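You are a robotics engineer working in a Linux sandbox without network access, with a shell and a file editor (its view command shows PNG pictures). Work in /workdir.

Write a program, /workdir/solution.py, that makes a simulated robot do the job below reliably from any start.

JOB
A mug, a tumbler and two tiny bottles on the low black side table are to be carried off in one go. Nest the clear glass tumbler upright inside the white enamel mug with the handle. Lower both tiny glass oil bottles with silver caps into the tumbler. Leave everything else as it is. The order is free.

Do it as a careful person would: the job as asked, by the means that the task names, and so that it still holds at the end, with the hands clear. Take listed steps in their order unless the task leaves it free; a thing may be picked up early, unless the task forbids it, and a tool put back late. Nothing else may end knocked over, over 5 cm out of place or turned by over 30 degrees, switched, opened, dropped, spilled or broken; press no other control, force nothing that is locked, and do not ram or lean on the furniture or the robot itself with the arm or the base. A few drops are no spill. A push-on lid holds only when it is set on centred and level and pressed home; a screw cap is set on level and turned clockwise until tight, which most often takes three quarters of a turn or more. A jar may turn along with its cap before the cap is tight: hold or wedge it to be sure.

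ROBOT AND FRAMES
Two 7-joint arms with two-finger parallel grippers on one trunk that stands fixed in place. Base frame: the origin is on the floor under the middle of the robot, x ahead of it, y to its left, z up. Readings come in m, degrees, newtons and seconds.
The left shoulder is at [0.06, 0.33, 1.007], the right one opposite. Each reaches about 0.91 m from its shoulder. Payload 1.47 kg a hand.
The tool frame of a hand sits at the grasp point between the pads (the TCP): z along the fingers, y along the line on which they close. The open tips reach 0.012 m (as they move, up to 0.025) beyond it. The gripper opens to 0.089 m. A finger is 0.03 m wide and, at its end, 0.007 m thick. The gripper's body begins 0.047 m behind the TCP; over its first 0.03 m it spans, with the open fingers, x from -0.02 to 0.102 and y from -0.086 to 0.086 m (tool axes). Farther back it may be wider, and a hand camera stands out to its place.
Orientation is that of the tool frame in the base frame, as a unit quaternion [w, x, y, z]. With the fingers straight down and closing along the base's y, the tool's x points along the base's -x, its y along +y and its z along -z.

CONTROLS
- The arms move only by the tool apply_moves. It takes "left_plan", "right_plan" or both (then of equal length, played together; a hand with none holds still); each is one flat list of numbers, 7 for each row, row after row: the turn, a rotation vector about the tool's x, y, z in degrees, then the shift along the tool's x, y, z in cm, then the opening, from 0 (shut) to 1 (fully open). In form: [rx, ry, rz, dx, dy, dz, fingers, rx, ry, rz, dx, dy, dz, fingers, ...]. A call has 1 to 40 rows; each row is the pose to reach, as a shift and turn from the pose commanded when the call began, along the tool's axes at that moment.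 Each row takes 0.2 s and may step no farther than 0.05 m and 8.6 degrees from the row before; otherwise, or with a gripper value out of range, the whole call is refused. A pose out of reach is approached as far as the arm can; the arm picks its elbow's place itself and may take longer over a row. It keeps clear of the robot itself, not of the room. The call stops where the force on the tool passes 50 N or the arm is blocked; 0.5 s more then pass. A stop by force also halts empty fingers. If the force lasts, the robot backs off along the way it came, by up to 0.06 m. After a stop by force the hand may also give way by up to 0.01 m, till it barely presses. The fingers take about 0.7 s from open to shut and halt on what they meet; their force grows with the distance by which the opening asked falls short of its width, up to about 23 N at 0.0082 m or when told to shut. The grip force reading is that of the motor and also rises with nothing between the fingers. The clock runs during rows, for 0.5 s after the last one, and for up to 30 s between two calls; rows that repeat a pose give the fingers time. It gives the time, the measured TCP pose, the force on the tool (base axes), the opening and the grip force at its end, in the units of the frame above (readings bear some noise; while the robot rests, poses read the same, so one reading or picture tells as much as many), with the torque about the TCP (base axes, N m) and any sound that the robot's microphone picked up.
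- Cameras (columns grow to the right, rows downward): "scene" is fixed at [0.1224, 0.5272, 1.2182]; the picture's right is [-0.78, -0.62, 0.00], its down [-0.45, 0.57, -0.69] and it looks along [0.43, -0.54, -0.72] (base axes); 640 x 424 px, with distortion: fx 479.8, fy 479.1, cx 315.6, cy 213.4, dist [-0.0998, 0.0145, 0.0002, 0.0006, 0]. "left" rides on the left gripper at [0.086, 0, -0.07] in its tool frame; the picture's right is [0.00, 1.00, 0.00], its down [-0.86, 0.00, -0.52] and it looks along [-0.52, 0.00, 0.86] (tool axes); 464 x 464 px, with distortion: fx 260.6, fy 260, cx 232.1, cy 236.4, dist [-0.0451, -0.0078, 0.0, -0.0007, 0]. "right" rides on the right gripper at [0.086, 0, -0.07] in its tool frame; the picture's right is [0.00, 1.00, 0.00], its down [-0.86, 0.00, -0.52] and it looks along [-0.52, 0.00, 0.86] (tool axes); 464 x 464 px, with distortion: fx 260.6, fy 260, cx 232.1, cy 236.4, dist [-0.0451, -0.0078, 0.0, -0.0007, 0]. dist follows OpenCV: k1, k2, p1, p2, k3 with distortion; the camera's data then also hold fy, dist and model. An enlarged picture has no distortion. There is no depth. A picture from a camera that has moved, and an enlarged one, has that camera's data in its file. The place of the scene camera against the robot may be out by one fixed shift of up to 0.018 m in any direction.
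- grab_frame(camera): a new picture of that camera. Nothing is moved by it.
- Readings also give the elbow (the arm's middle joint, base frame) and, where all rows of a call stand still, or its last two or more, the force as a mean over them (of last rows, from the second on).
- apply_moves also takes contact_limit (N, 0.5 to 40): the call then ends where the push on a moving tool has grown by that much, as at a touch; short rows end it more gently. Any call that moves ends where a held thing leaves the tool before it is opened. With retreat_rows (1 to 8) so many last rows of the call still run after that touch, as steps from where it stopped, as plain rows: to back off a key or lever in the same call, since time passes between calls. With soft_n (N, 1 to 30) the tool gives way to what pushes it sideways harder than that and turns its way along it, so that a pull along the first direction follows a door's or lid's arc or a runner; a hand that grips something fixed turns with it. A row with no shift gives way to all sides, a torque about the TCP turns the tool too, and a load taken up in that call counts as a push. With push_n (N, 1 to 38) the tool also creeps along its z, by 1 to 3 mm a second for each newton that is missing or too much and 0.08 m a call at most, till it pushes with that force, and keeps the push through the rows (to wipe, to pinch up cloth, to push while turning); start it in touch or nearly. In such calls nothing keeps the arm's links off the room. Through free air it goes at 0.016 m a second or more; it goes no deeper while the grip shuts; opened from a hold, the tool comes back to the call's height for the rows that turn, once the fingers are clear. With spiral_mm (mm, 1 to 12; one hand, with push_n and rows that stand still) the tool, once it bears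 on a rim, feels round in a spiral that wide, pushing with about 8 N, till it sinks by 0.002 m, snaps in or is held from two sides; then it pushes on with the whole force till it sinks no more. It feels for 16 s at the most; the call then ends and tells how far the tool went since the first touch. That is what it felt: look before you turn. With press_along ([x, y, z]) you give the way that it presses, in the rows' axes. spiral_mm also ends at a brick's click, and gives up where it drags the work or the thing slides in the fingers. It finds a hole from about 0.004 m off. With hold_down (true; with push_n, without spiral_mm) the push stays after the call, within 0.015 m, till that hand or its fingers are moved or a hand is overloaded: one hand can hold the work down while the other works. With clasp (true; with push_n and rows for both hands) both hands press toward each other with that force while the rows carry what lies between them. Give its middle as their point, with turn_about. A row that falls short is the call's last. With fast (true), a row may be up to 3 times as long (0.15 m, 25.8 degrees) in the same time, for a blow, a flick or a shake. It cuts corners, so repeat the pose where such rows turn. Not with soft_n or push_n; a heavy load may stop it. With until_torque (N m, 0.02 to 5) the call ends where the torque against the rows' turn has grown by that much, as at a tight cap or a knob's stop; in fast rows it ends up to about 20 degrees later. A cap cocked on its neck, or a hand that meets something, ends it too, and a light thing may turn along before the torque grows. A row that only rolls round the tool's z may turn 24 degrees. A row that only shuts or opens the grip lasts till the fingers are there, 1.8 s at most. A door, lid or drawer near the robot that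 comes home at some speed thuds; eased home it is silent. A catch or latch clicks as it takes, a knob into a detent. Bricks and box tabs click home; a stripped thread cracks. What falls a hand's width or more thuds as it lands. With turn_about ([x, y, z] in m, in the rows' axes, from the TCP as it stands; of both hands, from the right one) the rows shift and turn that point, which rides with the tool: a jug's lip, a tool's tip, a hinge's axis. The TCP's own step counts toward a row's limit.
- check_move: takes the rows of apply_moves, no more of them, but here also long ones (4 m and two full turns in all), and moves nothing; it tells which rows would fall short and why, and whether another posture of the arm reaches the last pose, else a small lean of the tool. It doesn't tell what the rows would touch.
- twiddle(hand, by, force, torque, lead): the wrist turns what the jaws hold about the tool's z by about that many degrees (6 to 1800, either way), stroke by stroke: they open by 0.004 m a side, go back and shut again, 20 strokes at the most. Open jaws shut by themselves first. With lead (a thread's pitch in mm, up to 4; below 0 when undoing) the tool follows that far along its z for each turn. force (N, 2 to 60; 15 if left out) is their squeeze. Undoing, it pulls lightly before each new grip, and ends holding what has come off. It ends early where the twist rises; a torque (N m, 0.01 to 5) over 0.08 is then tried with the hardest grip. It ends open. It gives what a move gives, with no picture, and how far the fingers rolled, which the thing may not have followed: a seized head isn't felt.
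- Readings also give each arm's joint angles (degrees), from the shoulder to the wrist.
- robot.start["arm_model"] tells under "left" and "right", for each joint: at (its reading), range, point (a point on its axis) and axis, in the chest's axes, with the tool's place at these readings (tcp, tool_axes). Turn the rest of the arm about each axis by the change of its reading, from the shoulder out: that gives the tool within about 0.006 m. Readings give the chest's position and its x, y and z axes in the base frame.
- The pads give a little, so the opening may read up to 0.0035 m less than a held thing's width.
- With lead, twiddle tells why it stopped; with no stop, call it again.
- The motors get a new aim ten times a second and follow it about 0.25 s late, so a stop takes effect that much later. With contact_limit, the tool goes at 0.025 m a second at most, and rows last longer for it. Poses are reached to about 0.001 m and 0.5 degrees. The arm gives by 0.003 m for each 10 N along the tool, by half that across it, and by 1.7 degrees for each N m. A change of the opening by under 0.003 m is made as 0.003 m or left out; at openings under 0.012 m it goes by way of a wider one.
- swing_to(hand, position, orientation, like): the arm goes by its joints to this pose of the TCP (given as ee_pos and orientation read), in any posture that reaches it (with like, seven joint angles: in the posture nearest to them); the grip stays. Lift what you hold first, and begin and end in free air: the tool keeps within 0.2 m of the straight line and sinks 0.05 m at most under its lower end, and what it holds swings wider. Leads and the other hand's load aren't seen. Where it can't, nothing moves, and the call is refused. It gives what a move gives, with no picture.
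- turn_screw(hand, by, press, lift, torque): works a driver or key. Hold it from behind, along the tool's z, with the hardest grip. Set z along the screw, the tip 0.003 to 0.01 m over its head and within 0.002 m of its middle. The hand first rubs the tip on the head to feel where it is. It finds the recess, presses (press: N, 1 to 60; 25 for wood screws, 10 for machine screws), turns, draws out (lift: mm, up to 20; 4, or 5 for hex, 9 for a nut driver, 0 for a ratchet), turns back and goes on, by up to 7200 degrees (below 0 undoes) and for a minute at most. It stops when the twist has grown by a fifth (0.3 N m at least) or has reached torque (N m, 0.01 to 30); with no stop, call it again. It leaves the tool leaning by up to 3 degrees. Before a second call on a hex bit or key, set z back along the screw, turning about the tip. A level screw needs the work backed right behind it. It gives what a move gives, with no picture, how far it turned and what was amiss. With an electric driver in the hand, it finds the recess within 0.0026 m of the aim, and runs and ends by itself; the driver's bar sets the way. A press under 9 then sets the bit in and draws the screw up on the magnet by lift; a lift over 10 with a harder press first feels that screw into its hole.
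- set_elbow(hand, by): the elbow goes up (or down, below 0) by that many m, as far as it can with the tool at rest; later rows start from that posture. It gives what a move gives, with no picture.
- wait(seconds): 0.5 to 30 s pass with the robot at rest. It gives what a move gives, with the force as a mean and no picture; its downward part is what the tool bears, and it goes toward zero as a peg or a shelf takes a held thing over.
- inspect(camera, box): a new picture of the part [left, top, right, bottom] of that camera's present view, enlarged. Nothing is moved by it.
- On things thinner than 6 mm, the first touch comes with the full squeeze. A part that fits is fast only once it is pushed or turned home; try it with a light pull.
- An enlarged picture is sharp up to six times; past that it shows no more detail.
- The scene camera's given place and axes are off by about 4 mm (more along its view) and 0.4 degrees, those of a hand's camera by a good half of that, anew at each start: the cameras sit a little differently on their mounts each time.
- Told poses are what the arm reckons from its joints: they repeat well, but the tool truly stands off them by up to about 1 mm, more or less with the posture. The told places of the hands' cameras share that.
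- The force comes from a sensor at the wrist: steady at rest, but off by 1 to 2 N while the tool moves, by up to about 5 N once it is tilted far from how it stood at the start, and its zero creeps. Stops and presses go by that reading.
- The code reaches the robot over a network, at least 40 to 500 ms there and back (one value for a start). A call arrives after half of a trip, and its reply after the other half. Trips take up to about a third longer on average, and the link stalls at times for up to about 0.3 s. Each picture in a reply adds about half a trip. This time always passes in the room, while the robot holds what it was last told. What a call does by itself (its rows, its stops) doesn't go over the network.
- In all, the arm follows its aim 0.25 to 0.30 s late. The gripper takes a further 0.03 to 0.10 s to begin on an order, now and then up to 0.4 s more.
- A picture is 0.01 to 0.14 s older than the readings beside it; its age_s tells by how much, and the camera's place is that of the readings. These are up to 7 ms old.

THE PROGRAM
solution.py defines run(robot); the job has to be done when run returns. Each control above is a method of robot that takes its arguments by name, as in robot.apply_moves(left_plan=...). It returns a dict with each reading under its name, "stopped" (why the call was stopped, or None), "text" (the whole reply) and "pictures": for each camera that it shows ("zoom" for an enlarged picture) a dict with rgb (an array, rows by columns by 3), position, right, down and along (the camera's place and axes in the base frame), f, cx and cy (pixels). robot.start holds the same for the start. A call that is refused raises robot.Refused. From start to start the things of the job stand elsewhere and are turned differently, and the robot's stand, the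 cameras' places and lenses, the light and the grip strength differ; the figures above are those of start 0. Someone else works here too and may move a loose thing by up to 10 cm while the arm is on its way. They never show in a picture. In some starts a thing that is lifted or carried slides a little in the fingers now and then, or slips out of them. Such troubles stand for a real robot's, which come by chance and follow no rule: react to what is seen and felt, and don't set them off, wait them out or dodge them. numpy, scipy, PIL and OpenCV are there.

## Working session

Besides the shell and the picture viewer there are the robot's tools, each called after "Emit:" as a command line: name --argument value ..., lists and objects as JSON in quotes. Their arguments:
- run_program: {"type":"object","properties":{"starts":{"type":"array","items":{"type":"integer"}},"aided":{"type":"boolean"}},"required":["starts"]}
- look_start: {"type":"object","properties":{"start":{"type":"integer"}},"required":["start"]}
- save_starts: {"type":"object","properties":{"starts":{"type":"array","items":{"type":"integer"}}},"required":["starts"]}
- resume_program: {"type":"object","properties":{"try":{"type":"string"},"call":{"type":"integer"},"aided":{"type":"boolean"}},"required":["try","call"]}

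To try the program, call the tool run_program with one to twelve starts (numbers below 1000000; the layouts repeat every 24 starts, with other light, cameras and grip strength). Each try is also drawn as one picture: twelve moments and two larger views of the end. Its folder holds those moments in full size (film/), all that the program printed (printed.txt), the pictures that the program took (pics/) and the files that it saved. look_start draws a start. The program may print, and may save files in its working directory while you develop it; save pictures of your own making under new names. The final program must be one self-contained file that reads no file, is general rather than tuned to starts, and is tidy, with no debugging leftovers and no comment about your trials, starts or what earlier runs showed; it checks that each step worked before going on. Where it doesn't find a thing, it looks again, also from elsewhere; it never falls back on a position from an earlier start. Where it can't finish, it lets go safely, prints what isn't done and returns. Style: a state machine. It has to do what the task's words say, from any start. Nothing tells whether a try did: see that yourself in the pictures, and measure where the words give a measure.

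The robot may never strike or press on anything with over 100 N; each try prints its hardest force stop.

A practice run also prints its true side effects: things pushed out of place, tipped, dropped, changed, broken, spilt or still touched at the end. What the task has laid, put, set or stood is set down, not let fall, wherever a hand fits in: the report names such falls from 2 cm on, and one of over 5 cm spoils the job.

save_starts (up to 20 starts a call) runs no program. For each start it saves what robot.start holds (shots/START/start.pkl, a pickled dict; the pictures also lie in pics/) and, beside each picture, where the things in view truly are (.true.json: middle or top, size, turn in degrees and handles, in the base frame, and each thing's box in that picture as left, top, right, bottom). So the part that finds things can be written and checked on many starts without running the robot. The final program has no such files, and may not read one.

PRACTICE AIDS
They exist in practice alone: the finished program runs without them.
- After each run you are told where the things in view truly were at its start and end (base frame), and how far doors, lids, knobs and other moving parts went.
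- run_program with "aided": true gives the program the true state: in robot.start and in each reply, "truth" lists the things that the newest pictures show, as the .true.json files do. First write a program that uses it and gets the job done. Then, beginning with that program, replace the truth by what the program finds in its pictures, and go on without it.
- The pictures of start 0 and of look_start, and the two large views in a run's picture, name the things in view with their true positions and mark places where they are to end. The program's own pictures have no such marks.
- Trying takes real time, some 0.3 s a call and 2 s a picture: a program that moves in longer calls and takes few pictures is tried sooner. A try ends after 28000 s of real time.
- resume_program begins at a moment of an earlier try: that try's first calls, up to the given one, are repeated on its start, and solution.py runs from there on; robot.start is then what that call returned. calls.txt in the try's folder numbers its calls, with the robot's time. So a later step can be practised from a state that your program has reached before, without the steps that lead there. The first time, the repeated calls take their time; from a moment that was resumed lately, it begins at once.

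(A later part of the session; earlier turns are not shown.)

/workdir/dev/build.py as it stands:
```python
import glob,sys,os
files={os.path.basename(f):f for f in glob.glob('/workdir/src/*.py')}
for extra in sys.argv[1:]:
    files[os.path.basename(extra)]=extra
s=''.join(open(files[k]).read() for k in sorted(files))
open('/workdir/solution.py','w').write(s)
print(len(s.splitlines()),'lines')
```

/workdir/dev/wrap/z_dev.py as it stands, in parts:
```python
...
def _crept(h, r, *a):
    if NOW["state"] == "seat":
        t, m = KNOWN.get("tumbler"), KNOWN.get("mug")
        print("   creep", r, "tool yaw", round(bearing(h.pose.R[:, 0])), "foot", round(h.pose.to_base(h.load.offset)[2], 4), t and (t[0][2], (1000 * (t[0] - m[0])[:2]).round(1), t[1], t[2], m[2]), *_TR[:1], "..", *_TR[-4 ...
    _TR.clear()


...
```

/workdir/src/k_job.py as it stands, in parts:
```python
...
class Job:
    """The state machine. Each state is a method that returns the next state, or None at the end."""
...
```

View /workdir/runs/024_start243/film.png

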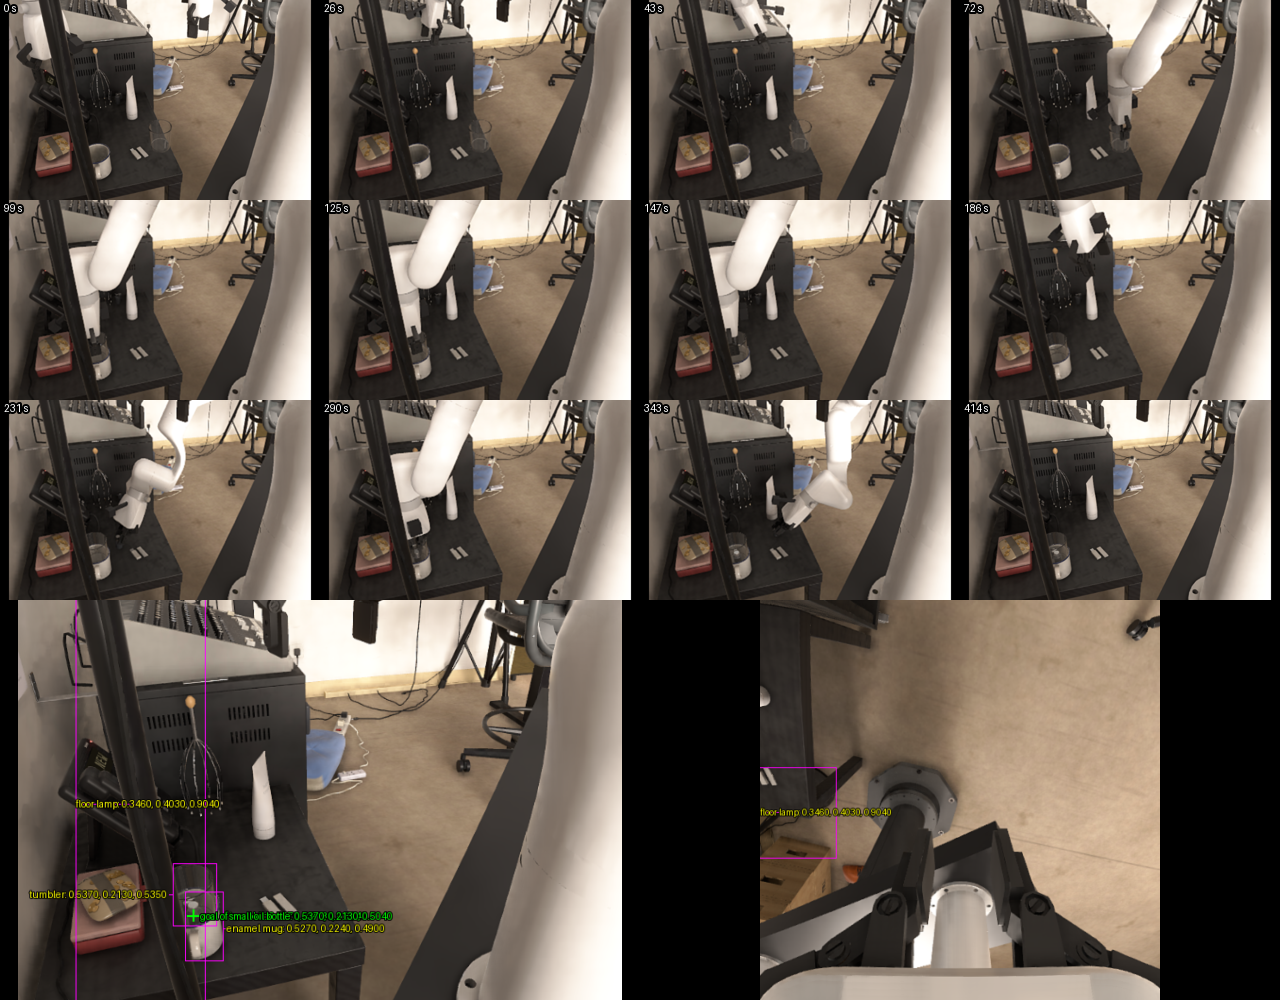

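```bash
cd /workdir/runs; grep -H "creep" 0*/dev.txt | sed 's/np.float64//g; s/array//g' | cut -c1-210 | tail -120; sed -n 90,135p 024_start243/calls.txt | tr '\n' ';'
```

```text
018_start127/dev.txt:   creep True tool yaw 70 foot 0.4944 ((0.489), ([-1.3,  0.3]), 1, 147.0, 135.0) 617.9:-2.3 .. 580.5:-2.3 580.6:-2.3 579.5:-2.1 579.3:-0.3
018_start127/dev.txt:   creep True tool yaw 83 foot 0.4766 ((0.471), ([-1.1,  1.5]), 1, 160.0, 134.0) 582.1:-2.4 .. 563.8:-2.0 563.0:-1.9 561.9:-2.0 561.5:-1.0
018_start128/dev.txt:   creep True tool yaw -95 foot 0.478 ((0.478), ([-1.5,  0.1]), 0, -16.0, 136.0) 616.6:-2.5 .. 564.4:-2.6 563.5:-2.5 562.5:-2.5 562.1:-1.2
018_start128/dev.txt:   creep True tool yaw -82 foot 0.49 ((0.49), ([-1.1,  0.5]), 0, -3.0, 139.0) 582.0:-2.7 .. 575.0:-2.4 575.0:-2.4 574.3:-2.2 574.1:-0.1
018_start128/dev.txt:   creep True tool yaw -88 foot 0.4841 ((0.484), ([-1.3,  0.3]), 0, -9.0, 140.0) 581.7:-2.5 .. 569.5:-2.2 569.5:-2.3 568.4:-2.2 568.2:-0.4
018_start128/dev.txt:   creep True tool yaw -101 foot 0.488 ((0.488), ([-1.3,  1.3]), 0, -22.0, 140.0) 581.3:-2.7 .. 573.7:-2.4 572.9:-2.4 572.2:-2.0 572.1:-0.4
018_start128/dev.txt:   creep False tool yaw -95 foot 0.4757 ((0.475), ([-1.1,  0.5]), 0, -16.0, 139.0) 581.1:-2.4 .. 561.6:-2.5 561.6:-2.5 560.7:-2.4 559.8:-2.4
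018_start129/dev.txt:   creep True tool yaw 5 foot 0.4802 ((0.48), ([-0.5,  0.1]), 1, -118.0, 136.0) 617.2:-2.5 .. 565.9:-2.4 564.9:-2.4 565.0:-2.5 564.6:-1.1
018_start129/dev.txt:   creep True tool yaw 18 foot 0.4898 ((0.49), ([-0.9,  0.7]), 0, -105.0, 138.0) 581.8:-2.6 .. 576.1:-2.4 575.5:-2.5 574.6:-2.5 574.2:-1.2
018_start129/dev.txt:   creep True tool yaw 12 foot 0.4868 ((0.487), ([0.1, 0.7]), 0, -112.0, 138.0) 582.0:-2.6 .. 572.4:-2.4 571.4:-2.2 571.4:-2.3 571.2:-0.4
018_start129/dev.txt:   creep True tool yaw -2 foot 0.4836 ((0.483), ([-0.7,  0.9]), 0, -125.0, 137.0) 581.5:-2.5 .. 569.7:-2.4 568.9:-2.4 568.1:-2.0 568.0:-0.6
018_start129/dev.txt:   creep True tool yaw 5 foot 0.4785 ((0.478), ([-0.5,  0.1]), 0, -118.0, 136.0) 581.8:-2.4 .. 565.0:-2.2 564.2:-2.2 563.6:-2.2 562.9:-1.4
018_start132/dev.txt:   creep False tool yaw 80 foot 0.4756 ((0.475), ([-1.3,  1.3]), 1, -96.0, 135.0) 617.7:-2.9 .. 562.4:-2.8 561.7:-2.6 561.0:-2.8 560.2:-2.8
018_start134/dev.txt:   creep True tool yaw 60 foot 0.4797 ((0.479), ([-0.5,  0.1]), 1, 165.0, 136.0) 617.5:-2.4 .. 565.8:-2.3 565.8:-2.3 564.9:-2.3 564.4:-1.4
018_start134/dev.txt:   creep True tool yaw 73 foot 0.49 ((0.489), ([-0.9,  0.7]), 1, 178.0, 138.0) 581.9:-2.2 .. 576.5:-2.3 575.5:-2.2 574.9:-2.1 574.7:-0.1
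018_start134/dev.txt:   creep True tool yaw 67 foot 0.4879 ((0.487), ([-0.7,  0.9]), 1, 171.0, 137.0) 581.3:-3.8 .. 573.5:-2.2 572.8:-2.1 572.8:-2.0 572.6:-0.3
018_start134/dev.txt:   creep True tool yaw 54 foot 0.4857 ((0.485), ([-0.7,  0.9]), 1, 158.0, 137.0) 581.9:-2.1 .. 572.2:-2.1 571.4:-2.0 571.4:-2.0 570.4:-1.8
018_start134/dev.txt:   creep True tool yaw 61 foot 0.4763 ((0.476), ([-0.9,  0.7]), 0, 165.0, 138.0) 582.0:-2.2 .. 563.0:-2.3 562.2:-2.5 561.3:-1.9 561.0:-0.6
018_start135/dev.txt:   creep True tool yaw -20 foot 0.4836 ((0.482), ([-0.5,  1.1]), 0, -117.0, 136.0) 618.8:-2.6 .. 570.5:-2.5 569.9:-2.5 569.1:-2.2 568.9:-0.6
018_start135/dev.txt:   creep True tool yaw -7 foot 0.4903 ((0.488), ([0.1, 0.7]), 0, -103.0, 138.0) 582.7:-2.6 .. 577.4:-2.6 576.4:-2.6 575.9:-2.6 575.6:-1.2
018_start135/dev.txt:   creep True tool yaw -13 foot 0.4903 ((0.489), ([-0.9,  0.7]), 0, -110.0, 138.0) 583.0:-2.5 .. 577.7:-2.8 577.0:-2.7 576.0:-2.7 575.6:-1.8
018_start135/dev.txt:   creep True tool yaw -27 foot 0.4838 ((0.482), ([0.1, 0.7]), 1, -123.0, 138.0) 583.0:-2.6 .. 570.4:-2.9 570.4:-2.9 569.5:-2.9 569.1:-1.5
018_start135/dev.txt:   creep True tool yaw -20 foot 0.4796 ((0.478), ([-0.9,  0.7]), 1, -117.0, 138.0) 582.5:-2.8 .. 567.1:-2.7 566.3:-2.8 565.4:-2.8 564.9:-1.9
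018_start137/dev.txt:   creep True tool yaw -20 foot 0.4899 ((0.49), ([-1.3,  1.3]), 0, -32.0, 135.0) 617.5:-2.9 .. 575.4:-2.7 575.5:-2.8 574.5:-2.9 574.3:-0.9
018_start137/dev.txt:   creep False tool yaw -7 foot 0.4744 ((0.475), ([-1.3,  0.3]), 0, -19.0, 135.0) 580.9:-2.9 .. 561.7:-2.6 560.8:-2.6 559.9:-2.5 558.8:-2.5
018_start138/dev.txt:   creep True tool yaw -30 foot 0.4852 ((0.485), ([-1.1,  0.5]), 0, 102.0, 134.0) 618.2:-2.9 .. 571.6:-3.0 570.8:-3.0 570.3:-2.9 570.0:-1.3
018_start138/dev.txt:   creep True tool yaw -17 foot 0.4833 ((0.482), ([-0.5,  1.1]), 1, 115.0, 136.0) 582.4:-3.1 .. 569.7:-2.7 569.0:-2.9 568.4:-2.9 568.1:-1.3
018_start138/dev.txt:   creep False tool yaw -24 foot 0.476 ((0.476), ([-1.5,  0.1]), 0, 108.0, 136.0) 581.9:-3.0 .. 562.2:-3.0 561.5:-2.9 561.5:-3.0 560.8:-2.5
018_start140/dev.txt:   creep True tool yaw -70 foot 0.4846 ((0.484), ([-1.5,  1.1]), 0, -115.0, 136.0) 618.4:-3.0 .. 570.7:-3.0 570.7:-3.1 569.9:-3.0 569.6:-1.4
018_start140/dev.txt:   creep True tool yaw -57 foot 0.4866 ((0.486), ([-0.7,  0.9]), 0, -102.0, 137.0) 582.1:-2.9 .. 573.4:-3.1 572.7:-3.0 571.9:-2.9 571.6:-1.3
018_start140/dev.txt:   creep True tool yaw -64 foot 0.49 ((0.49), ([-0.5,  0.1]), 0, -109.0, 136.0) 582.6:-3.2 .. 576.0:-2.9 576.1:-2.9 575.4:-2.9 575.0:-1.7
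018_start140/dev.txt:   creep False tool yaw -77 foot 0.4753 ((0.475), ([-0.5,  1.1]), 0, -122.0, 136.0) 582.3:-3.3 .. 562.6:-3.1 561.9:-3.4 561.1:-3.2 560.3:-3.2
019_start120/dev.txt:   creep True tool yaw 81 foot 0.4829 ((0.483), ([-0.5,  1.1]), 0, 37.0, 136.0) 618.6:-3.0 .. 570.6:-2.9 569.6:-2.8 568.7:-2.8 568.3:-1.6
019_start120/dev.txt:   creep True tool yaw 93 foot 0.49 ((0.489), ([-1.3,  1.3]), 1, 50.0, 140.0) 583.0:-2.6 .. 577.4:-2.9 576.6:-3.1 575.7:-2.8 575.4:-1.2
019_start120/dev.txt:   creep True tool yaw 87 foot 0.4854 ((0.485), ([-0.3,  1.3]), 0, 43.0, 140.0) 583.0:-2.7 .. 573.1:-2.7 572.4:-2.6 571.3:-2.5 570.8:-1.7
019_start120/dev.txt:   creep True tool yaw 74 foot 0.4859 ((0.486), ([-0.3,  0.3]), 0, 30.0, 140.0) 583.5:-3.0 .. 573.2:-2.8 572.3:-2.9 571.6:-2.7 571.3:-1.0
019_start120/dev.txt:   creep False tool yaw 80 foot 0.4746 ((0.474), ([-1.3,  0.3]), 0, 37.0, 140.0) 583.1:-3.0 .. 562.3:-3.0 561.5:-2.9 560.7:-2.8 560.0:-2.9
019_start121/dev.txt:   creep False tool yaw -70 foot 0.4751 ((0.475), ([-0.9,  0.7]), 0, 56.0, 133.0) 617.8:-3.0 .. 561.9:-2.6 560.9:-2.6 561.0:-2.6 560.2:-2.6
019_start126/dev.txt:   creep True tool yaw 90 foot 0.4858 ((0.486), ([-0.5,  0.1]), 0, 117.0, 136.0) 617.3:-2.2 .. 571.9:-1.8 571.9:-1.8 571.2:-1.8 570.8:-0.4
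019_start126/dev.txt:   creep True tool yaw 104 foot 0.4853 ((0.485), ([-0.5,  1.1]), 0, 130.0, 136.0) 581.9:-2.0 .. 571.8:-1.9 571.1:-2.1 570.4:-1.7 570.3:0.1
019_start126/dev.txt:   creep True tool yaw 97 foot 0.489 ((0.489), ([-1.1,  0.5]), 0, 123.0, 134.0) 582.1:-2.2 .. 576.4:-2.0 575.5:-1.8 574.5:-1.9 574.0:-0.8
019_start126/dev.txt:   creep True tool yaw 84 foot 0.4842 ((0.484), ([-0.9,  0.7]), 0, 110.0, 133.0) 582.5:-2.0 .. 571.8:-1.8 571.0:-1.9 570.3:-1.7 569.2:-1.5
019_start126/dev.txt:   creep True tool yaw 84 foot 0.4767 ((0.477), ([-0.1,  0.5]), 0, 110.0, 134.0) 583.3:-2.0 .. 564.0:-2.1 563.4:-2.0 562.6:-2.0 561.7:-1.4
019_start128/dev.txt:   creep True tool yaw -94 foot 0.4803 ((0.48), ([-0.3,  1.3]), 0, -15.0, 135.0) 617.3:-2.5 .. 567.1:-2.4 567.1:-2.5 566.0:-2.5 565.5:-1.5
019_start128/dev.txt:   creep True tool yaw -82 foot 0.4897 ((0.49), ([-0.9,  0.7]), 0, -3.0, 138.0) 582.7:-2.6 .. 577.1:-2.4 576.0:-2.4 575.1:-2.4 574.9:-0.6
019_start128/dev.txt:   creep True tool yaw -88 foot 0.4852 ((0.485), ([-1.1,  0.5]), 0, -9.0, 139.0) 582.8:-2.6 .. 572.6:-2.3 571.8:-2.3 570.7:-2.4 570.4:-1.1
019_start128/dev.txt:   creep True tool yaw -101 foot 0.4844 ((0.484), ([-0.9,  0.7]), 0, -22.0, 138.0) 582.9:-2.5 .. 571.6:-2.3 570.7:-2.4 570.1:-2.3 569.6:-1.8
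019_start128/dev.txt:   creep False tool yaw -95 foot 0.4755 ((0.475), ([-0.9,  0.7]), 0, -16.0, 138.0) 582.6:-2.6 .. 562.3:-2.5 561.6:-2.4 561.6:-2.4 560.7:-2.4
019_start135/dev.txt:   creep True tool yaw -85 foot 0.4914 ((0.489), ([-0.3,  1.3]), 1, -135.0, 135.0) 618.5:-2.5 .. 579.1:-2.5 578.2:-2.4 577.5:-2.4 576.9:-1.8
019_start135/dev.txt:   creep False tool yaw -72 foot 0.4751 ((0.474), ([-1.3,  0.3]), 0, -122.0, 135.0) 583.3:-2.7 .. 563.2:-2.5 562.3:-2.5 561.4:-2.5 560.6:-2.5
019_start137/dev.txt:   creep True tool yaw -20 foot 0.4899 ((0.49), ([-1.5,  1.1]), 0, -32.0, 136.0) 617.2:-2.9 .. 576.6:-2.7 575.9:-2.5 575.1:-2.6 574.4:-2.2
019_start137/dev.txt:   creep False tool yaw -7 foot 0.4743 ((0.474), ([-1.3,  1.3]), 0, -19.0, 135.0) 583.0:-2.8 .. 561.4:-3.0 560.7:-2.8 559.6:-2.8 558.8:-2.8
020_start129/dev.txt:   creep False tool yaw 115 foot 0.4748 ((0.475), ([-1.1,  0.5]), 0, -176.0, 134.0) 617.5:-2.6 .. 561.5:-2.6 560.6:-2.6 560.6:-2.6 559.6:-2.5
020_start132/dev.txt:   creep False tool yaw 80 foot 0.4749 ((0.474), ([-1.5,  1.1]), 1, -95.0, 136.0) 619.1:-3.1 .. 562.6:-2.7 561.8:-2.7 561.3:-2.7 560.3:-2.8
020_start134/dev.txt:   creep True tool yaw 80 foot 0.4782 ((0.478), ([-1.5,  1.1]), 0, 164.0, 136.0) 617.5:-2.6 .. 564.9:-2.6 564.1:-2.7 563.2:-2.5 562.9:-1.1
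020_start134/dev.txt:   creep True tool yaw 93 foot 0.4897 ((0.49), ([-1.1,  0.5]), 0, 177.0, 139.0) 582.0:-2.5 .. 576.3:-2.3 575.5:-2.4 574.5:-2.4 574.4:-0.4
020_start134/dev.txt:   creep True tool yaw 86 foot 0.4851 ((0.485), ([-1.1,  0.5]), 1, 171.0, 139.0) 582.0:-2.8 .. 570.9:-2.4 570.1:-2.4 570.1:-2.5 569.8:-0.9
020_start134/dev.txt:   creep True tool yaw 74 foot 0.4873 ((0.487), ([-1.3,  0.3]), 0, 158.0, 140.0) 581.8:-2.3 .. 574.3:-2.4 573.5:-2.2 573.0:-2.1 572.0:-1.9
020_start134/dev.txt:   creep True tool yaw 80 foot 0.4835 ((0.483), ([-1.1,  0.5]), 0, 164.0, 139.0) 582.9:-2.2 .. 570.7:-2.3 569.9:-2.2 568.9:-2.1 568.2:-1.9
020_start135/dev.txt:   creep True tool yaw -40 foot 0.485 ((0.485), ([-0.7,  0.9]), 0, -140.0, 137.0) 617.4:-2.6 .. 571.6:-2.7 570.7:-2.7 569.8:-2.6 569.5:-1.4
020_start135/dev.txt:   creep True tool yaw -27 foot 0.4871 ((0.487), ([-0.9, -0.3]), 0, -127.0, 138.0) 582.3:-2.7 .. 573.5:-2.5 573.1:-2.5 572.1:-2.5 571.6:-1.5
020_start135/dev.txt:   creep True tool yaw -34 foot 0.49 ((0.49), ([-0.7,  0.9]), 0, -134.0, 137.0) 582.1:-2.7 .. 576.3:-2.7 575.5:-2.7 574.6:-2.4 574.5:-0.4
020_start135/dev.txt:   creep False tool yaw -47 foot 0.4756 ((0.475), ([-1.5,  1.1]), 0, -147.0, 136.0) 581.1:-3.6 .. 561.5:-2.8 560.7:-2.8 560.7:-2.8 560.1:-2.7
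020_start137/dev.txt:   creep True tool yaw -20 foot 0.4954 ((0.492), ([0.7, 0.3]), 4, -32.0, 135.0) 618.1:-3.0 .. 582.7:-2.8 581.6:-2.7 581.0:-2.6 580.3:-2.3
020_start137/dev.txt:   creep True tool yaw -7 foot 0.4835 ((0.481), ([-0.3,  0.3]), 4, -19.0, 135.0) 582.3:-2.7 .. 570.5:-2.5 569.8:-2.5 569.0:-2.6 568.4:-2.1
020_start137/dev.txt:   creep True tool yaw -14 foot 0.4905 ((0.488), ([-0.3,  0.3]), 4, -26.0, 135.0) 582.9:-2.9 .. 576.9:-2.9 575.9:-2.7 575.9:-2.8 575.4:-1.6
020_start137/dev.txt:   creep True tool yaw -27 foot 0.4927 ((0.49), ([0.1, 0.7]), 4, -39.0, 133.0) 582.4:-2.7 .. 580.2:-2.6 579.3:-2.8 578.4:-2.7 577.6:-2.2
020_start137/dev.txt:   creep True tool yaw -7 foot 0.49 ((0.487), ([0.9, 0.5]), 4, -19.0, 134.0) 583.0:-2.9 .. 577.6:-2.7 576.5:-2.6 575.9:-2.4 574.9:-2.4
020_start138/dev.txt:   creep True tool yaw -95 foot 0.4837 ((0.483), ([-0.3,  0.3]), 0, 89.0, 135.0) 618.3:-2.4 .. 570.0:-2.2 569.1:-2.2 568.7:-1.8 568.7:-1.8
020_start138/dev.txt:   creep True tool yaw -82 foot 0.4871 ((0.487), ([-1.3,  1.3]), 1, 102.0, 135.0) 582.2:-2.4 .. 574.0:-2.4 572.8:-2.4 572.2:-1.9 572.1:-0.1
020_start138/dev.txt:   creep True tool yaw -89 foot 0.4897 ((0.489), ([-1.1,  0.5]), 1, 95.0, 134.0) 582.8:-2.2 .. 576.5:-2.3 575.7:-2.3 574.8:-2.3 574.7:-0.4
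020_start138/dev.txt:   creep False tool yaw -102 foot 0.4747 ((0.474), ([-1.1,  0.5]), 1, 82.0, 134.0) 583.2:-3.0 .. 562.0:-2.5 561.0:-2.4 560.3:-2.3 559.7:-2.3
021_start144/dev.txt:   creep True tool yaw 80 foot 0.4814 ((0.481), ([-0.3,  1.3]), 0, 36.0, 135.0) 618.4:-3.0 .. 567.8:-2.9 567.1:-2.8 567.1:-2.8 566.6:-1.9
021_start144/dev.txt:   creep True tool yaw 93 foot 0.4899 ((0.489), ([-0.7,  0.9]), 0, 49.0, 137.0) 582.8:-3.0 .. 577.3:-2.6 576.5:-2.8 575.6:-2.7 575.1:-2.0
021_start144/dev.txt:   creep True tool yaw 87 foot 0.4884 ((0.488), ([-0.7,  0.9]), 0, 43.0, 137.0) 583.4:-2.9 .. 574.6:-2.9 573.7:-2.5 573.7:-2.5 573.6:-0.7
021_start144/dev.txt:   creep True tool yaw 74 foot 0.4796 ((0.479), ([-0.5,  0.1]), 0, 30.0, 136.0) 582.0:-2.6 .. 565.9:-2.7 565.1:-2.6 565.1:-2.8 564.8:-1.2
021_start144/dev.txt:   creep False tool yaw 73 foot 0.4754 ((0.475), ([-0.9,  0.7]), 0, 29.0, 133.0) 582.0:-3.0 .. 562.7:-2.8 561.7:-2.7 561.2:-2.7 560.6:-2.6
021_start145/dev.txt:   creep False tool yaw -70 foot 0.4752 ((0.475), ([-0.1,  0.5]), 0, 57.0, 134.0) 617.6:-2.6 .. 561.8:-2.5 560.9:-2.5 560.9:-2.6 560.1:-2.6
021_start147/dev.txt:   creep True tool yaw 110 foot 0.4898 ((0.489), ([-0.5,  0.1]), 0, -56.0, 136.0) 617.4:-2.7 .. 576.7:-2.6 575.7:-2.8 574.8:-2.8 574.4:-1.5
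021_start147/dev.txt:   creep True tool yaw 123 foot 0.477 ((0.477), ([-0.5,  0.1]), 0, -42.0, 136.0) 582.6:-2.8 .. 562.9:-2.7 562.4:-2.6 562.4:-2.7 561.6:-1.6
021_start153/dev.txt:   creep True tool yaw 100 foot 0.4907 ((0.489), ([-0.3,  1.3]), 0, 174.0, 135.0) 617.8:-2.4 .. 576.8:-2.3 576.0:-1.9 576.0:-1.9 575.9:0.1
021_start153/dev.txt:   creep False tool yaw 113 foot 0.4746 ((0.473), ([-0.5,  1.1]), 0, -173.0, 136.0) 582.3:-3.9 .. 562.0:-2.1 561.2:-2.2 560.5:-2.2 559.8:-2.1
023_start168/dev.txt:   creep True tool yaw 80 foot 0.4819 ((0.482), ([-0.3,  1.3]), 0, 37.0, 135.0) 617.2:-2.3 .. 567.6:-2.3 566.8:-2.0 566.8:-2.1 566.5:-0.5
023_start168/dev.txt:   creep True tool yaw 93 foot 0.4891 ((0.489), ([-0.7,  0.9]), 0, 50.0, 137.0) 581.6:-2.7 .. 575.6:-2.4 574.4:-2.3 573.9:-2.1 573.7:-0.3
023_start168/dev.txt:   creep True tool yaw 87 foot 0.4882 ((0.488), ([-0.7,  0.9]), 0, 43.0, 137.0) 582.3:-2.4 .. 574.4:-2.4 573.4:-2.6 572.9:-2.1 572.8:-0.3
023_start168/dev.txt:   creep True tool yaw 73 foot 0.4811 ((0.481), ([-1.7, -0.1]), 0, 30.0, 137.0) 582.3:-2.4 .. 567.1:-2.2 566.1:-2.2 566.1:-2.3 565.7:-1.6
023_start168/dev.txt:   creep True tool yaw 73 foot 0.4791 ((0.479), ([-0.5,  1.1]), 1, 30.0, 136.0) 581.6:-2.4 .. 565.6:-2.1 564.6:-2.3 564.0:-2.2 563.7:-0.6
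023_start169/dev.txt:   creep False tool yaw -70 foot 0.4754 ((0.475), ([-1.1,  0.5]), 1, 56.0, 134.0) 617.8:-2.6 .. 561.5:-2.8 560.6:-2.8 559.8:-2.7 559.8:-2.8
023_start171/dev.txt:   creep True tool yaw 51 foot 0.4922 ((0.484), ([-1.1,  0.5]), 1, -52.0, 134.0) 618.8:-2.6 .. 578.6:-2.6 578.0:-2.6 577.5:-2.1 577.3:-1.1
023_start171/dev.txt:   creep True tool yaw 63 foot 0.4933 ((0.485), ([0.1, 0.7]), 1, -40.0, 133.0) 582.6:-2.9 .. 579.9:-2.7 579.2:-2.8 578.5:-2.6 578.4:-0.9
023_start171/dev.txt:   creep True tool yaw 57 foot 0.4789 ((0.471), ([-1.1,  0.5]), 1, -46.0, 134.0) 582.5:-2.7 .. 565.9:-2.5 565.0:-2.7 564.1:-2.4 564.0:-0.7
023_start171/dev.txt:   creep True tool yaw 44 foot 0.4962 ((0.489), ([-0.5,  1.1]), 1, -59.0, 131.0) 582.4:-2.7 .. 582.7:-2.9 582.4:-2.8 581.3:-2.2 581.3:-1.4
023_start171/dev.txt:   creep True tool yaw 56 foot 0.4797 ((0.472), ([-0.9,  1.7]), 1, -46.0, 133.0) 581.9:-4.2 .. 566.6:-2.7 565.7:-2.7 565.1:-2.4 564.8:-1.2
023_start173/dev.txt:   creep True tool yaw 80 foot 0.4878 ((0.487), ([-0.1,  0.5]), 0, -80.0, 134.0) 617.7:-2.7 .. 574.1:-2.8 573.3:-2.8 572.6:-2.8 572.4:-1.0
023_start173/dev.txt:   creep True tool yaw 93 foot 0.4829 ((0.482), ([-1.1,  0.5]), 0, -67.0, 134.0) 581.5:-3.0 .. 569.4:-2.7 568.7:-2.7 568.0:-2.7 567.5:-1.7
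023_start173/dev.txt:   creep True tool yaw 87 foot 0.4774 ((0.477), ([-0.1,  0.5]), 0, -74.0, 134.0) 581.7:-3.0 .. 562.5:-2.8 562.5:-2.8 562.2:-2.3 562.0:-1.0
023_start174/dev.txt:   creep True tool yaw 90 foot 0.483 ((0.483), ([-0.7, -0.1]), 1, 116.0, 137.0) 618.2:-2.5 .. 570.3:-2.6 569.5:-2.6 568.6:-2.6 568.3:-0.8
023_start174/dev.txt:   creep True tool yaw 103 foot 0.4879 ((0.487), ([-0.7,  0.9]), 1, 129.0, 137.0) 583.3:-2.5 .. 574.1:-2.6 573.4:-2.4 573.4:-2.5 573.2:-0.5
023_start174/dev.txt:   creep True tool yaw 96 foot 0.4897 ((0.489), ([-0.7, -0.1]), 1, 122.0, 137.0) 581.8:-2.6 .. 575.8:-2.5 575.9:-2.6 575.3:-2.4 575.0:-0.3
023_start174/dev.txt:   creep False tool yaw 83 foot 0.4751 ((0.475), ([-1.3,  1.3]), 0, 109.0, 135.0) 582.1:-4.1 .. 561.9:-2.5 561.2:-2.5 560.4:-2.5 560.4:-2.5
023_start176/dev.txt:   creep True tool yaw -90 foot 0.4858 ((0.485), ([-1.1,  0.5]), 0, -1.0, 134.0) 618.1:-2.7 .. 573.0:-2.4 572.2:-2.3 571.3:-2.2 570.8:-1.4
023_start176/dev.txt:   creep True tool yaw -77 foot 0.4848 ((0.484), ([-0.5,  1.1]), 0, 13.0, 136.0) 582.5:-2.5 .. 570.6:-2.3 570.6:-2.4 569.9:-2.1 569.8:-0.3
023_start176/dev.txt:   creep True tool yaw -84 foot 0.4783 ((0.478), ([-0.7,  0.9]), 0, 6.0, 137.0) 581.8:-2.4 .. 565.8:-2.2 564.8:-2.2 563.8:-2.2 563.3:-1.5
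023_start176/dev.txt:   creep True tool yaw -96 foot 0.4899 ((0.489), ([-0.5,  1.1]), 0, -7.0, 136.0) 582.8:-2.5 .. 577.4:-2.4 576.4:-2.4 575.5:-2.4 574.9:-1.6
023_start176/dev.txt:   creep False tool yaw -84 foot 0.4758 ((0.475), ([-1.3,  0.3]), 0, 6.0, 135.0) 583.2:-2.4 .. 562.6:-2.3 561.6:-2.1 561.7:-2.1 560.8:-2.3
023_start177/dev.txt:   creep True tool yaw -90 foot 0.4866 ((0.485), ([-1.5,  1.1]), 1, 168.0, 136.0) 617.8:-2.5 .. 572.5:-2.3 572.5:-2.3 571.9:-2.4 571.6:-1.0
023_start177/dev.txt:   creep True tool yaw -77 foot 0.4855 ((0.484), ([-0.5,  1.1]), 1, -179.0, 136.0) 582.2:-2.6 .. 572.9:-2.3 571.8:-2.4 570.8:-2.4 570.5:-1.1
023_start177/dev.txt:   creep True tool yaw -83 foot 0.4893 ((0.488), ([-1.1,  0.5]), 1, 175.0, 134.0) 582.7:-2.5 .. 576.1:-2.5 575.4:-2.6 574.5:-2.5 574.3:-0.9
023_start177/dev.txt:   creep True tool yaw -96 foot 0.478 ((0.477), ([-1.1,  0.5]), 1, 162.0, 134.0) 582.3:-2.8 .. 564.6:-2.6 563.9:-2.6 563.3:-2.1 563.0:-0.8
023_start177/dev.txt:   creep True tool yaw -96 foot 0.4766 ((0.472), ([-0.5,  0.1]), 1, 161.0, 136.0) 581.9:-2.4 .. 562.7:-2.5 562.8:-2.6 562.0:-2.5 561.6:-0.6
023_start178/dev.txt:   creep True tool yaw 175 foot 0.4829 ((0.483), ([-0.3,  1.3]), 0, 166.0, 135.0) 617.2:-2.1 .. 568.3:-2.0 567.5:-2.2 566.9:-1.8 566.7:-0.1
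023_start178/dev.txt:   creep True tool yaw -172 foot 0.4885 ((0.489), ([-0.7,  0.9]), 0, 179.0, 137.0) 580.9:-2.1 .. 574.4:-2.0 573.7:-2.2 572.7:-2.2 572.3:-1.0
023_start178/dev.txt:   creep True tool yaw -179 foot 0.4891 ((0.489), ([-0.5,  1.1]), 0, 172.0, 136.0) 581.1:-2.3 .. 574.0:-2.0 573.2:-2.0 573.3:-2.1 572.9:0.2
023_start178/dev.txt:   creep False tool yaw 168 foot 0.4748 ((0.475), ([-0.3,  1.3]), 0, 159.0, 135.0) 580.8:-3.2 .. 561.2:-2.2 560.3:-2.3 559.4:-2.4 558.6:-2.5
023_start179/dev.txt:   creep True tool yaw -171 foot 0.4872 ((0.487), ([-1.3,  0.3]), 0, -79.0, 135.0) 618.5:-2.2 .. 574.7:-2.3 574.0:-2.4 573.1:-2.2 572.6:-1.1
023_start179/dev.txt:   creep True tool yaw -157 foot 0.4836 ((0.483), ([-0.3,  1.3]), 0, -66.0, 135.0) 583.2:-2.3 .. 570.5:-2.0 569.9:-2.3 569.3:-2.3 569.0:-0.7
023_start179/dev.txt:   creep True tool yaw -163 foot 0.4756 ((0.475), ([-1.3,  0.3]), 0, -72.0, 135.0) 583.0:-2.5 .. 563.1:-2.3 562.6:-2.4 561.5:-2.3 561.0:-1.4
023_start186/dev.txt:   creep True tool yaw -140 foot 0.4879 ((0.487), ([-0.1,  0.5]), 1, 74.0, 134.0) 616.6:-2.3 .. 573.3:-2.3 573.3:-2.4 572.6:-2.3 572.1:-1.6
023_start186/dev.txt:   creep True tool yaw -127 foot 0.4817 ((0.481), ([-1.1,  0.5]), 0, 87.0, 134.0) 581.4:-2.7 .. 566.8:-2.0 566.9:-2.1 566.1:-1.9 565.9:-0.2
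023_start186/dev.txt:   creep True tool yaw -133 foot 0.4765 ((0.476), ([-1.1,  0.5]), 0, 81.0, 134.0) 581.4:-2.4 .. 562.0:-2.2 561.2:-2.1 561.2:-2.2 560.7:-1.5
90 154.5 s apply_moves;91 156.0 s apply_moves;92 157.6 s apply_moves;93 158.7 s apply_moves;94 160.2 s apply_moves;95 161.4 s apply_moves;96 162.5 s apply_moves;97 164.0 s apply_moves;98 165.5 s apply_moves;99 167.1 s apply_moves;100 168.6 s apply_moves;101 170.2 s apply_moves;102 171.7 s apply_moves;103 173.2 s apply_moves;104 174.8 s apply_moves;105 177.3 s apply_moves;106 178.8 s apply_moves;107 180.7 s apply_moves;108 181.1 s inspect;109 181.8 s inspect;110 185.8 s swing_to;111 187.7 s swing_to;112 191.0 s swing_to;113 193.5 s swing_to;114 195.4 s apply_moves;115 195.8 s inspect;116 197.1 s apply_moves;117 198.3 s apply_moves;118 199.5 s apply_moves;119 202.2 s apply_moves;120 203.4 s apply_moves;121 204.5 s apply_moves;122 205.6 s apply_moves;123 207.2 s apply_moves;124 208.5 s apply_moves;125 217.5 s apply_moves;126 219.1 s apply_moves;127 220.3 s apply_moves;128 221.8 s apply_moves;129 223.3 s apply_moves;130 224.9 s apply_moves;131 226.4 s apply_moves;132 227.9 s apply_moves;133 229.5 s apply_moves;134 231.0 s apply_moves;135 232.5 s apply_moves;
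```

```bash
cd /workdir/dev; cat > wrap/zz_stop.py <<'EOF'


_seat = Job.seat


def _stop(job):
    r = _seat(job)
    return lambda: None


_stop.__name__ = "seat"
Job.seat = _stop
EOF
sed -i 's/\*_TR\[:1\], "..", \*_TR\[-4:\])/*_TR[:1], "..", *_TR[-7:])/' wrap/z_dev.py; python3 build.py wrap/z_dev.py wrap/zz_stop.py; sed -n 28,110p ../runs/024_start248/calls.txt | tr '\n' ';'; ls ../runs/024_start248/pics/*zoom.png
```

```text
1729 lines
28 50.9 s inspect;29 51.9 s apply_moves;30 52.8 s apply_moves;31 53.7 s apply_moves;32 56.0 s apply_moves;33 56.9 s apply_moves;34 58.8 s apply_moves;35 61.1 s apply_moves;36 64.2 s apply_moves;37 65.1 s apply_moves;38 65.2 s inspect;39 66.2 s apply_moves;40 67.5 s apply_moves;41 69.9 s apply_moves;42 71.2 s apply_moves;43 73.1 s apply_moves;44 74.0 s apply_moves;45 77.4 s apply_moves;46 84.1 s apply_moves;47 85.4 s apply_moves;48 86.7 s apply_moves;49 88.0 s apply_moves;50 89.3 s apply_moves;51 90.7 s apply_moves;52 92.0 s apply_moves;53 93.7 s apply_moves;54 95.6 s swing_to;55 97.5 s swing_to;56 99.9 s swing_to;57 102.3 s swing_to;58 104.8 s swing_to;59 106.0 s swing_to;60 106.1 s grab_frame;61 108.5 s swing_to;62 110.9 s swing_to;63 112.5 s swing_to;64 112.7 s grab_frame;65 114.8 s swing_to;66 116.8 s swing_to;67 117.0 s grab_frame;68 119.1 s swing_to;69 121.3 s swing_to;70 123.5 s swing_to;71 125.6 s swing_to;72 125.8 s grab_frame;73 129.3 s swing_to;74 129.5 s grab_frame;75 132.9 s swing_to;76 133.1 s grab_frame;77 137.2 s swing_to;78 138.9 s apply_moves;79 139.1 s inspect;80 140.1 s apply_moves;81 142.6 s apply_moves;82 143.5 s apply_moves;83 144.4 s apply_moves;84 145.3 s apply_moves;85 147.1 s apply_moves;86 149.6 s apply_moves;87 153.1 s apply_moves;88 154.0 s apply_moves;89 154.2 s inspect;90 155.3 s apply_moves;91 156.2 s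 apply_moves;92 157.1 s apply_moves;93 158.4 s apply_moves;94 160.8 s apply_moves;95 162.0 s apply_moves;96 163.9 s apply_moves;97 164.8 s apply_moves;98 168.5 s apply_moves;99 175.2 s apply_moves;100 176.5 s apply_moves;101 177.8 s apply_moves;102 179.1 s apply_moves;103 180.4 s apply_moves;104 181.7 s apply_moves;105 183.1 s apply_moves;106 184.3 s apply_moves;107 185.7 s apply_moves;108 187.5 s apply_moves;109 189.5 s swing_to;110 191.4 s swing_to;../runs/024_start248/pics/036_zoom.png
../runs/024_start248/pics/048_zoom.png
../runs/024_start248/pics/100_zoom.png
../runs/024_start248/pics/112_zoom.png
../runs/024_start248/pics/161_zoom.png
../runs/024_start248/pics/175_zoom.png
../runs/024_start248/pics/265_zoom.png
../runs/024_start248/pics/266_zoom.png
../runs/024_start248/pics/275_zoom.png
../runs/024_start248/pics/297_zoom.png
../runs/024_start248/pics/305_zoom.png
../runs/024_start248/pics/316_zoom.png
../runs/024_start248/pics/317_zoom.png
../runs/024_start248/pics/334_zoom.png
../runs/024_start248/pics/335_zoom.png
../runs/024_start248/pics/337_zoom.png
../runs/024_start248/pics/343_zoom.png
../runs/024_start248/pics/369_zoom.png
../runs/024_start248/pics/377_zoom.png
../runs/024_start248/pics/390_zoom.png
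../runs/024_start248/pics/391_zoom.png
../runs/024_start248/pics/402_zoom.png
../runs/024_start248/pics/403_zoom.png
../runs/024_start248/pics/405_zoom.png
```

Emit:
run_program --starts '[243,248]' --aided true

```text
start 243: the program ran to its end; ended at 168 s after 102 calls; force stops 0; side effects: none; picture: runs/025_start243/film.png
truly, at the start (base frame, m): tumbler middle [0.42, 0.013, 0.496], turned -56.0 degrees; enamel mug middle [0.527, 0.223, 0.49], turned 135.0 degrees; small oil bottle middle [0.753, -0.187, 0.461], turned -135.0 degrees; small oil bottle middle [0.735, -0.148, 0.47], turned -135.0 degrees; phone handset middle [0.764, 0.108, 0.586], turned -47.0 degrees; floor lamp middle [0.346, 0.403, 0.904], turned -45.0 degrees; bag of cashews middle [0.705, 0.243, 0.503]; drive case lid middle [0.71, 0.244, 0.485], turned to -0.0 degrees (shut 0.0, open 110.0); desk phone messages key middle [0.833, 0.073, 0.584], slid to -0.0 (shut 0.0, open 0.002); handset cord middle [0.653, 0.125, 0.462]; drive case middle [0.711, 0.244, 0.464], turned -42.0 degrees; desk phone one key middle [0.813, 0.054, 0.553], slid to -0.0 (shut 0.0, open 0.002); desk phone speaker key middle [0.854, 0.051, 0.584], slid to -0.0 (shut 0.0, open 0.002); desk phone four key middle [0.803, 0.044, 0.537], slid to -0.0 (shut 0.0, open 0.002); desk phone middle [0.827, 0.067, 0.556], turned -47.0 degrees; phone line middle [0.674, 0.377, 0.446]
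truly, at the end (base frame, m): tumbler middle [0.534, 0.207, 0.517], turned -42.0 degrees; enamel mug middle [0.523, 0.217, 0.49], turned 138.0 degrees; small oil bottle middle [0.753, -0.187, 0.461], turned -135.0 degrees; small oil bottle middle [0.735, -0.148, 0.47], turned -135.0 degrees; bag of cashews middle [0.705, 0.243, 0.503]; memory stick middle [0.475, 0.093, 0.454], turned -25.0 degrees; handset cord middle [0.653, 0.125, 0.462]; drive case lid middle [0.71, 0.244, 0.485], turned to -0.0 degrees (shut 0.0, open 110.0); cable marker middle [0.46, 0.071, 0.452], turned -115.0 degrees; drive case middle [0.711, 0.244, 0.464], turned -42.0 degrees; phone handset middle [0.764, 0.108, 0.586], turned -47.0 degrees; phone line middle [0.674, 0.377, 0.446]; floor lamp middle [0.346, 0.403, 0.904], turned -45.0 degrees; side table middle [0.668, 0.074, 0.225], turned -135.0 degrees; hand cream tube middle [0.613, -0.089, 0.553], turned -75.0 degrees; desk phone four key middle [0.803, 0.044, 0.537], slid to -0.0 (shut 0.0, open 0.002)
truly, parts that move: drive case lid turns from 0 (shut) to 110 (open) degrees: -0 at the start, -0 to -0 on the way, -0 at the end; desk phone messages key slides from 0 (shut) to 2 (open) mm: -0 at the start, -0 to -0 on the way, -0 at the end; desk phone one key slides from 0 (shut) to 2 (open) mm: -0 at the start, -0 to -0 on the way, -0 at the end; desk phone speaker key slides from 0 (shut) to 2 (open) mm: -0 at the start, -0 to -0 on the way, -0 at the end; desk phone four key slides from 0 (shut) to 2 (open) mm: -0 at the start, -0 to -0 on the way, -0 at the end; mixer channel one pan knob turns from -135 (shut) to 135 (open) degrees: -0 at the start, -0 to -0 on the way, -0 at the end; mixer channel one bass knob turns from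 -135 (shut) to 135 (open) degrees: -0 at the start, -0 to -0 on the way, -0 at the end; mixer channel one mid knob turns from -135 (shut) to 135 (open) degrees: -0 at the start, -0 to -0 on the way, -0 at the end

start 248: the program ran to its end; ended at 146 s after 101 calls; force stops 0; side effects: none; picture: runs/025_start248/film.png
truly, at the start (base frame, m): tumbler middle [0.53, 0.212, 0.496], turned -31.0 degrees; enamel mug middle [0.491, 0.4, 0.49], turned 135.0 degrees; small oil bottle middle [0.718, -0.011, 0.461], turned -135.0 degrees; small oil bottle middle [0.7, 0.028, 0.47], turned -135.0 degrees; mixer channel one pan knob middle [0.794, -0.087, 0.81], turned to -0.0 degrees (shut -135.0, open 135.0); mixer channel two pan knob middle [0.813, -0.106, 0.81], turned to -0.0 degrees (shut -135.0, open 135.0); mixer channel one bass knob middle [0.817, -0.064, 0.82], turned to -0.0 degrees (shut -135.0, open 135.0); mixer channel three pan knob middle [0.833, -0.126, 0.81], turned to -0.0 degrees (shut -135.0, open 135.0); mixer channel two bass knob middle [0.837, -0.083, 0.82], turned to -0.0 degrees (shut -135.0, open 135.0); mixer channel one mid knob middle [0.841, -0.04, 0.83], turned to -0.0 degrees (shut -135.0, open 135.0); mixer channel one treble knob middle [0.864, -0.017, 0.841], turned to -0.0 degrees (shut -135.0, open 135.0); wire head massager middle [0.762, 0.066, 0.585], turned -135.0 degrees; mixer channel one cue knob middle [0.887, 0.006, 0.851], turned to -135.0 degrees (shut -135.0, open 135.0); hand cream tube middle [0.578, 0.088, 0.553], turned -75.0 degrees; mixer channel one gain knob middle [0.91, 0.029, 0.861], turned to -0.0 degrees (shut -135.0, open 135.0); oil bottle cap middle [0.7, 0.028, 0.495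], turned -135.0 degrees
truly, at the end (base frame, m): tumbler middle [0.501, 0.389, 0.517], turned 9.0 degrees; enamel mug middle [0.49, 0.399, 0.49], turned 138.0 degrees; small oil bottle middle [0.718, -0.011, 0.461], turned -135.0 degrees; small oil bottle middle [0.7, 0.028, 0.47], turned -135.0 degrees; bag of cashews middle [0.67, 0.42, 0.503]; memory stick middle [0.44, 0.269, 0.454], turned -25.0 degrees; handset cord middle [0.617, 0.302, 0.462]; drive case lid middle [0.675, 0.42, 0.485], turned to -0.0 degrees (shut 0.0, open 110.0); cable marker middle [0.424, 0.248, 0.452], turned -115.0 degrees; drive case middle [0.675, 0.421, 0.464], turned -42.0 degrees; phone handset middle [0.729, 0.284, 0.586], turned -47.0 degrees; phone line middle [0.639, 0.554, 0.446]; floor lamp middle [0.311, 0.58, 0.904], turned -45.0 degrees; side table middle [0.633, 0.251, 0.225], turned -135.0 degrees; hand cream tube middle [0.578, 0.088, 0.553], turned -75.0 degrees; desk phone four key middle [0.767, 0.221, 0.537], slid to -0.0 (shut 0.0, open 0.002)
truly, parts that move: mixer channel one pan knob turns from -135 (shut) to 135 (open) degrees: -0 at the start, -0 to -0 on the way, -0 at the end; mixer channel two pan knob turns from -135 (shut) to 135 (open) degrees: -0 at the start, -0 to -0 on the way, -0 at the end; mixer channel one bass knob turns from -135 (shut) to 135 (open) degrees: -0 at the start, -0 to -0 on the way, -0 at the end; mixer channel three pan knob turns from -135 (shut) to 135 (open) degrees: -0 at the start, -0 to -0 on the way, -0 at the end; mixer channel two bass knob turns from -135 (shut) to 135 (open) degrees: -0 at the start, -0 to -0 on the way, -0 at the end; mixer channel one mid knob turns from -135 (shut) to 135 (open) degrees: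 -0 at the start, -0 to -0 on the way, -0 at the end; mixer channel one treble knob turns from -135 (shut) to 135 (open) degrees: -0 at the start, -0 to -0 on the way, -0 at the end; mixer channel one cue knob turns from -135 (shut) to 135 (open) degrees: -135 at the start, -135 to -135 on the way, -135 at the end
```

```bash
cd /workdir/runs; cat 025_start243/dev.txt 025_start248/dev.txt | sed 's/np.float64//g; s/array//g' | cut -c1-250; cd ../dev; python3 - <<'EOF'
import cv2,numpy as np
ims=[cv2.resize(cv2.imread(f'/workdir/runs/024_start248/pics/{k}_zoom.png'),(464,464)) for k in('036','048','100','112','161','175')]
cv2.imwrite('t.jpg',np.vstack([np.hstack(ims[0::2]),np.hstack(ims[1::2])]))
EOF
```

```text
   table [0.293 0.073 0.   ] -43.8
   survey mug [-2  2  0] tumbler [0 0 0] tall bottle [-3  1  0] short bottle [-7  1  0] tube [ -2   1 -26] massager [-2  1  0]
[51] plan tumbler seat left 0.012 95 0 [ 79  48 -35 119  55  31  53]
   confirm True tumbler [0 0 0] 0.46
   confirm True mug [-2  0  0] 0.45
   creep True tool yaw 50 foot 0.4954 ((0.491), ([0.5, 2.1]), 6, -55.0, 131.0) 616.7:-2.8 .. 616.7:-2.8 582.2:-3.1 581.1:-2.9 580.3:-2.8 579.9:-1.4
   creep True tool yaw 63 foot 0.4928 ((0.489), ([-0.3,  2.3]), 5, -42.0, 135.0) 582.1:-2.6 .. 581.0:-3.0 581.1:-2.9 580.2:-3.1 579.3:-3.1 578.3:-2.7 577.8:-2.5 577.3:-1.9
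   creep True tool yaw 56 foot 0.4932 ((0.489), ([-0.3,  2.3]), 6, -49.0, 135.0) 582.4:-2.6 .. 581.8:-2.6 581.1:-2.9 580.2:-2.8 579.3:-3.1 578.6:-2.8 578.6:-2.8 577.7:-1.3
   creep True tool yaw 43 foot 0.4974 ((0.493), ([0.3, 2.9]), 6, -62.0, 132.0) 581.9:-2.9 .. 581.9:-2.9 581.9:-1.6
   creep True tool yaw 63 foot 0.4941 ((0.49), ([-0.1,  2.5]), 5, -42.0, 134.0) 582.2:-2.5 .. 582.2:-2.5 582.0:-2.7 581.1:-2.6 580.3:-2.4 579.5:-2.5 578.6:-2.2
   let go tumbler [0.0809 0.2584 0.4847] true [0.0821 0.2547 0.482 ]
   confirm True tumbler [0 3 1] 0.38
   confirm True mug [-1  3  0] 0.58
   table [0.263 0.266 0.   ] -45.0
   survey mug [-1  1  0] tumbler [2 1 0] tall bottle [-2  1  0] short bottle [-5  2  0] tube [ -1   0 -26] massager [-2  1  0]
[41] plan tumbler seat left 0.012 -75 0 [  14   39    0  122    0   19 -106]
   confirm True tumbler [0 0 0] 0.36
   confirm True mug [0 0 0] 0.5
   creep True tool yaw -90 foot 0.4938 ((0.493), ([-1.1,  0.5]), 0, -1.0, 134.0) 617.9:-3.2 .. 617.9:-3.2 581.9:-3.0 581.9:-3.0 580.9:-2.8 580.2:-2.7 579.2:-2.8 578.4:-2.6
   creep True tool yaw -77 foot 0.4849 ((0.485), ([-1.3,  0.3]), 0, 12.0, 135.0) 582.6:-3.1 .. 573.1:-3.0 572.0:-2.9 572.1:-2.9 571.6:-3.0 570.8:-2.9 569.8:-2.8 569.5:-1.1
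   creep True tool yaw -84 foot 0.4937 ((0.494), ([-0.5,  1.1]), 0, 6.0, 136.0) 581.8:-2.5 .. 582.4:-2.9 581.6:-2.9 580.8:-2.8 580.1:-2.8 579.1:-2.8 579.1:-2.8 578.3:-2.6
   creep True tool yaw -97 foot 0.4977 ((0.497), ([-0.3,  0.3]), 0, -7.0, 135.0) 582.2:-3.3 .. 582.2:-3.3 582.3:-2.5
   creep True tool yaw -77 foot 0.4964 ((0.496), ([-0.7, -0.1]), 1, 12.0, 137.0) 582.3:-2.6 .. 582.3:-2.6 581.9:-2.7 582.0:-2.7 581.0:-2.5
   let go tumbler [0.0826 0.2575 0.4868] true [0.0818 0.2574 0.486 ]
   confirm True tumbler [ 0 -1  1] 0.44
   confirm True mug [-2 -1  0] 0.65
```

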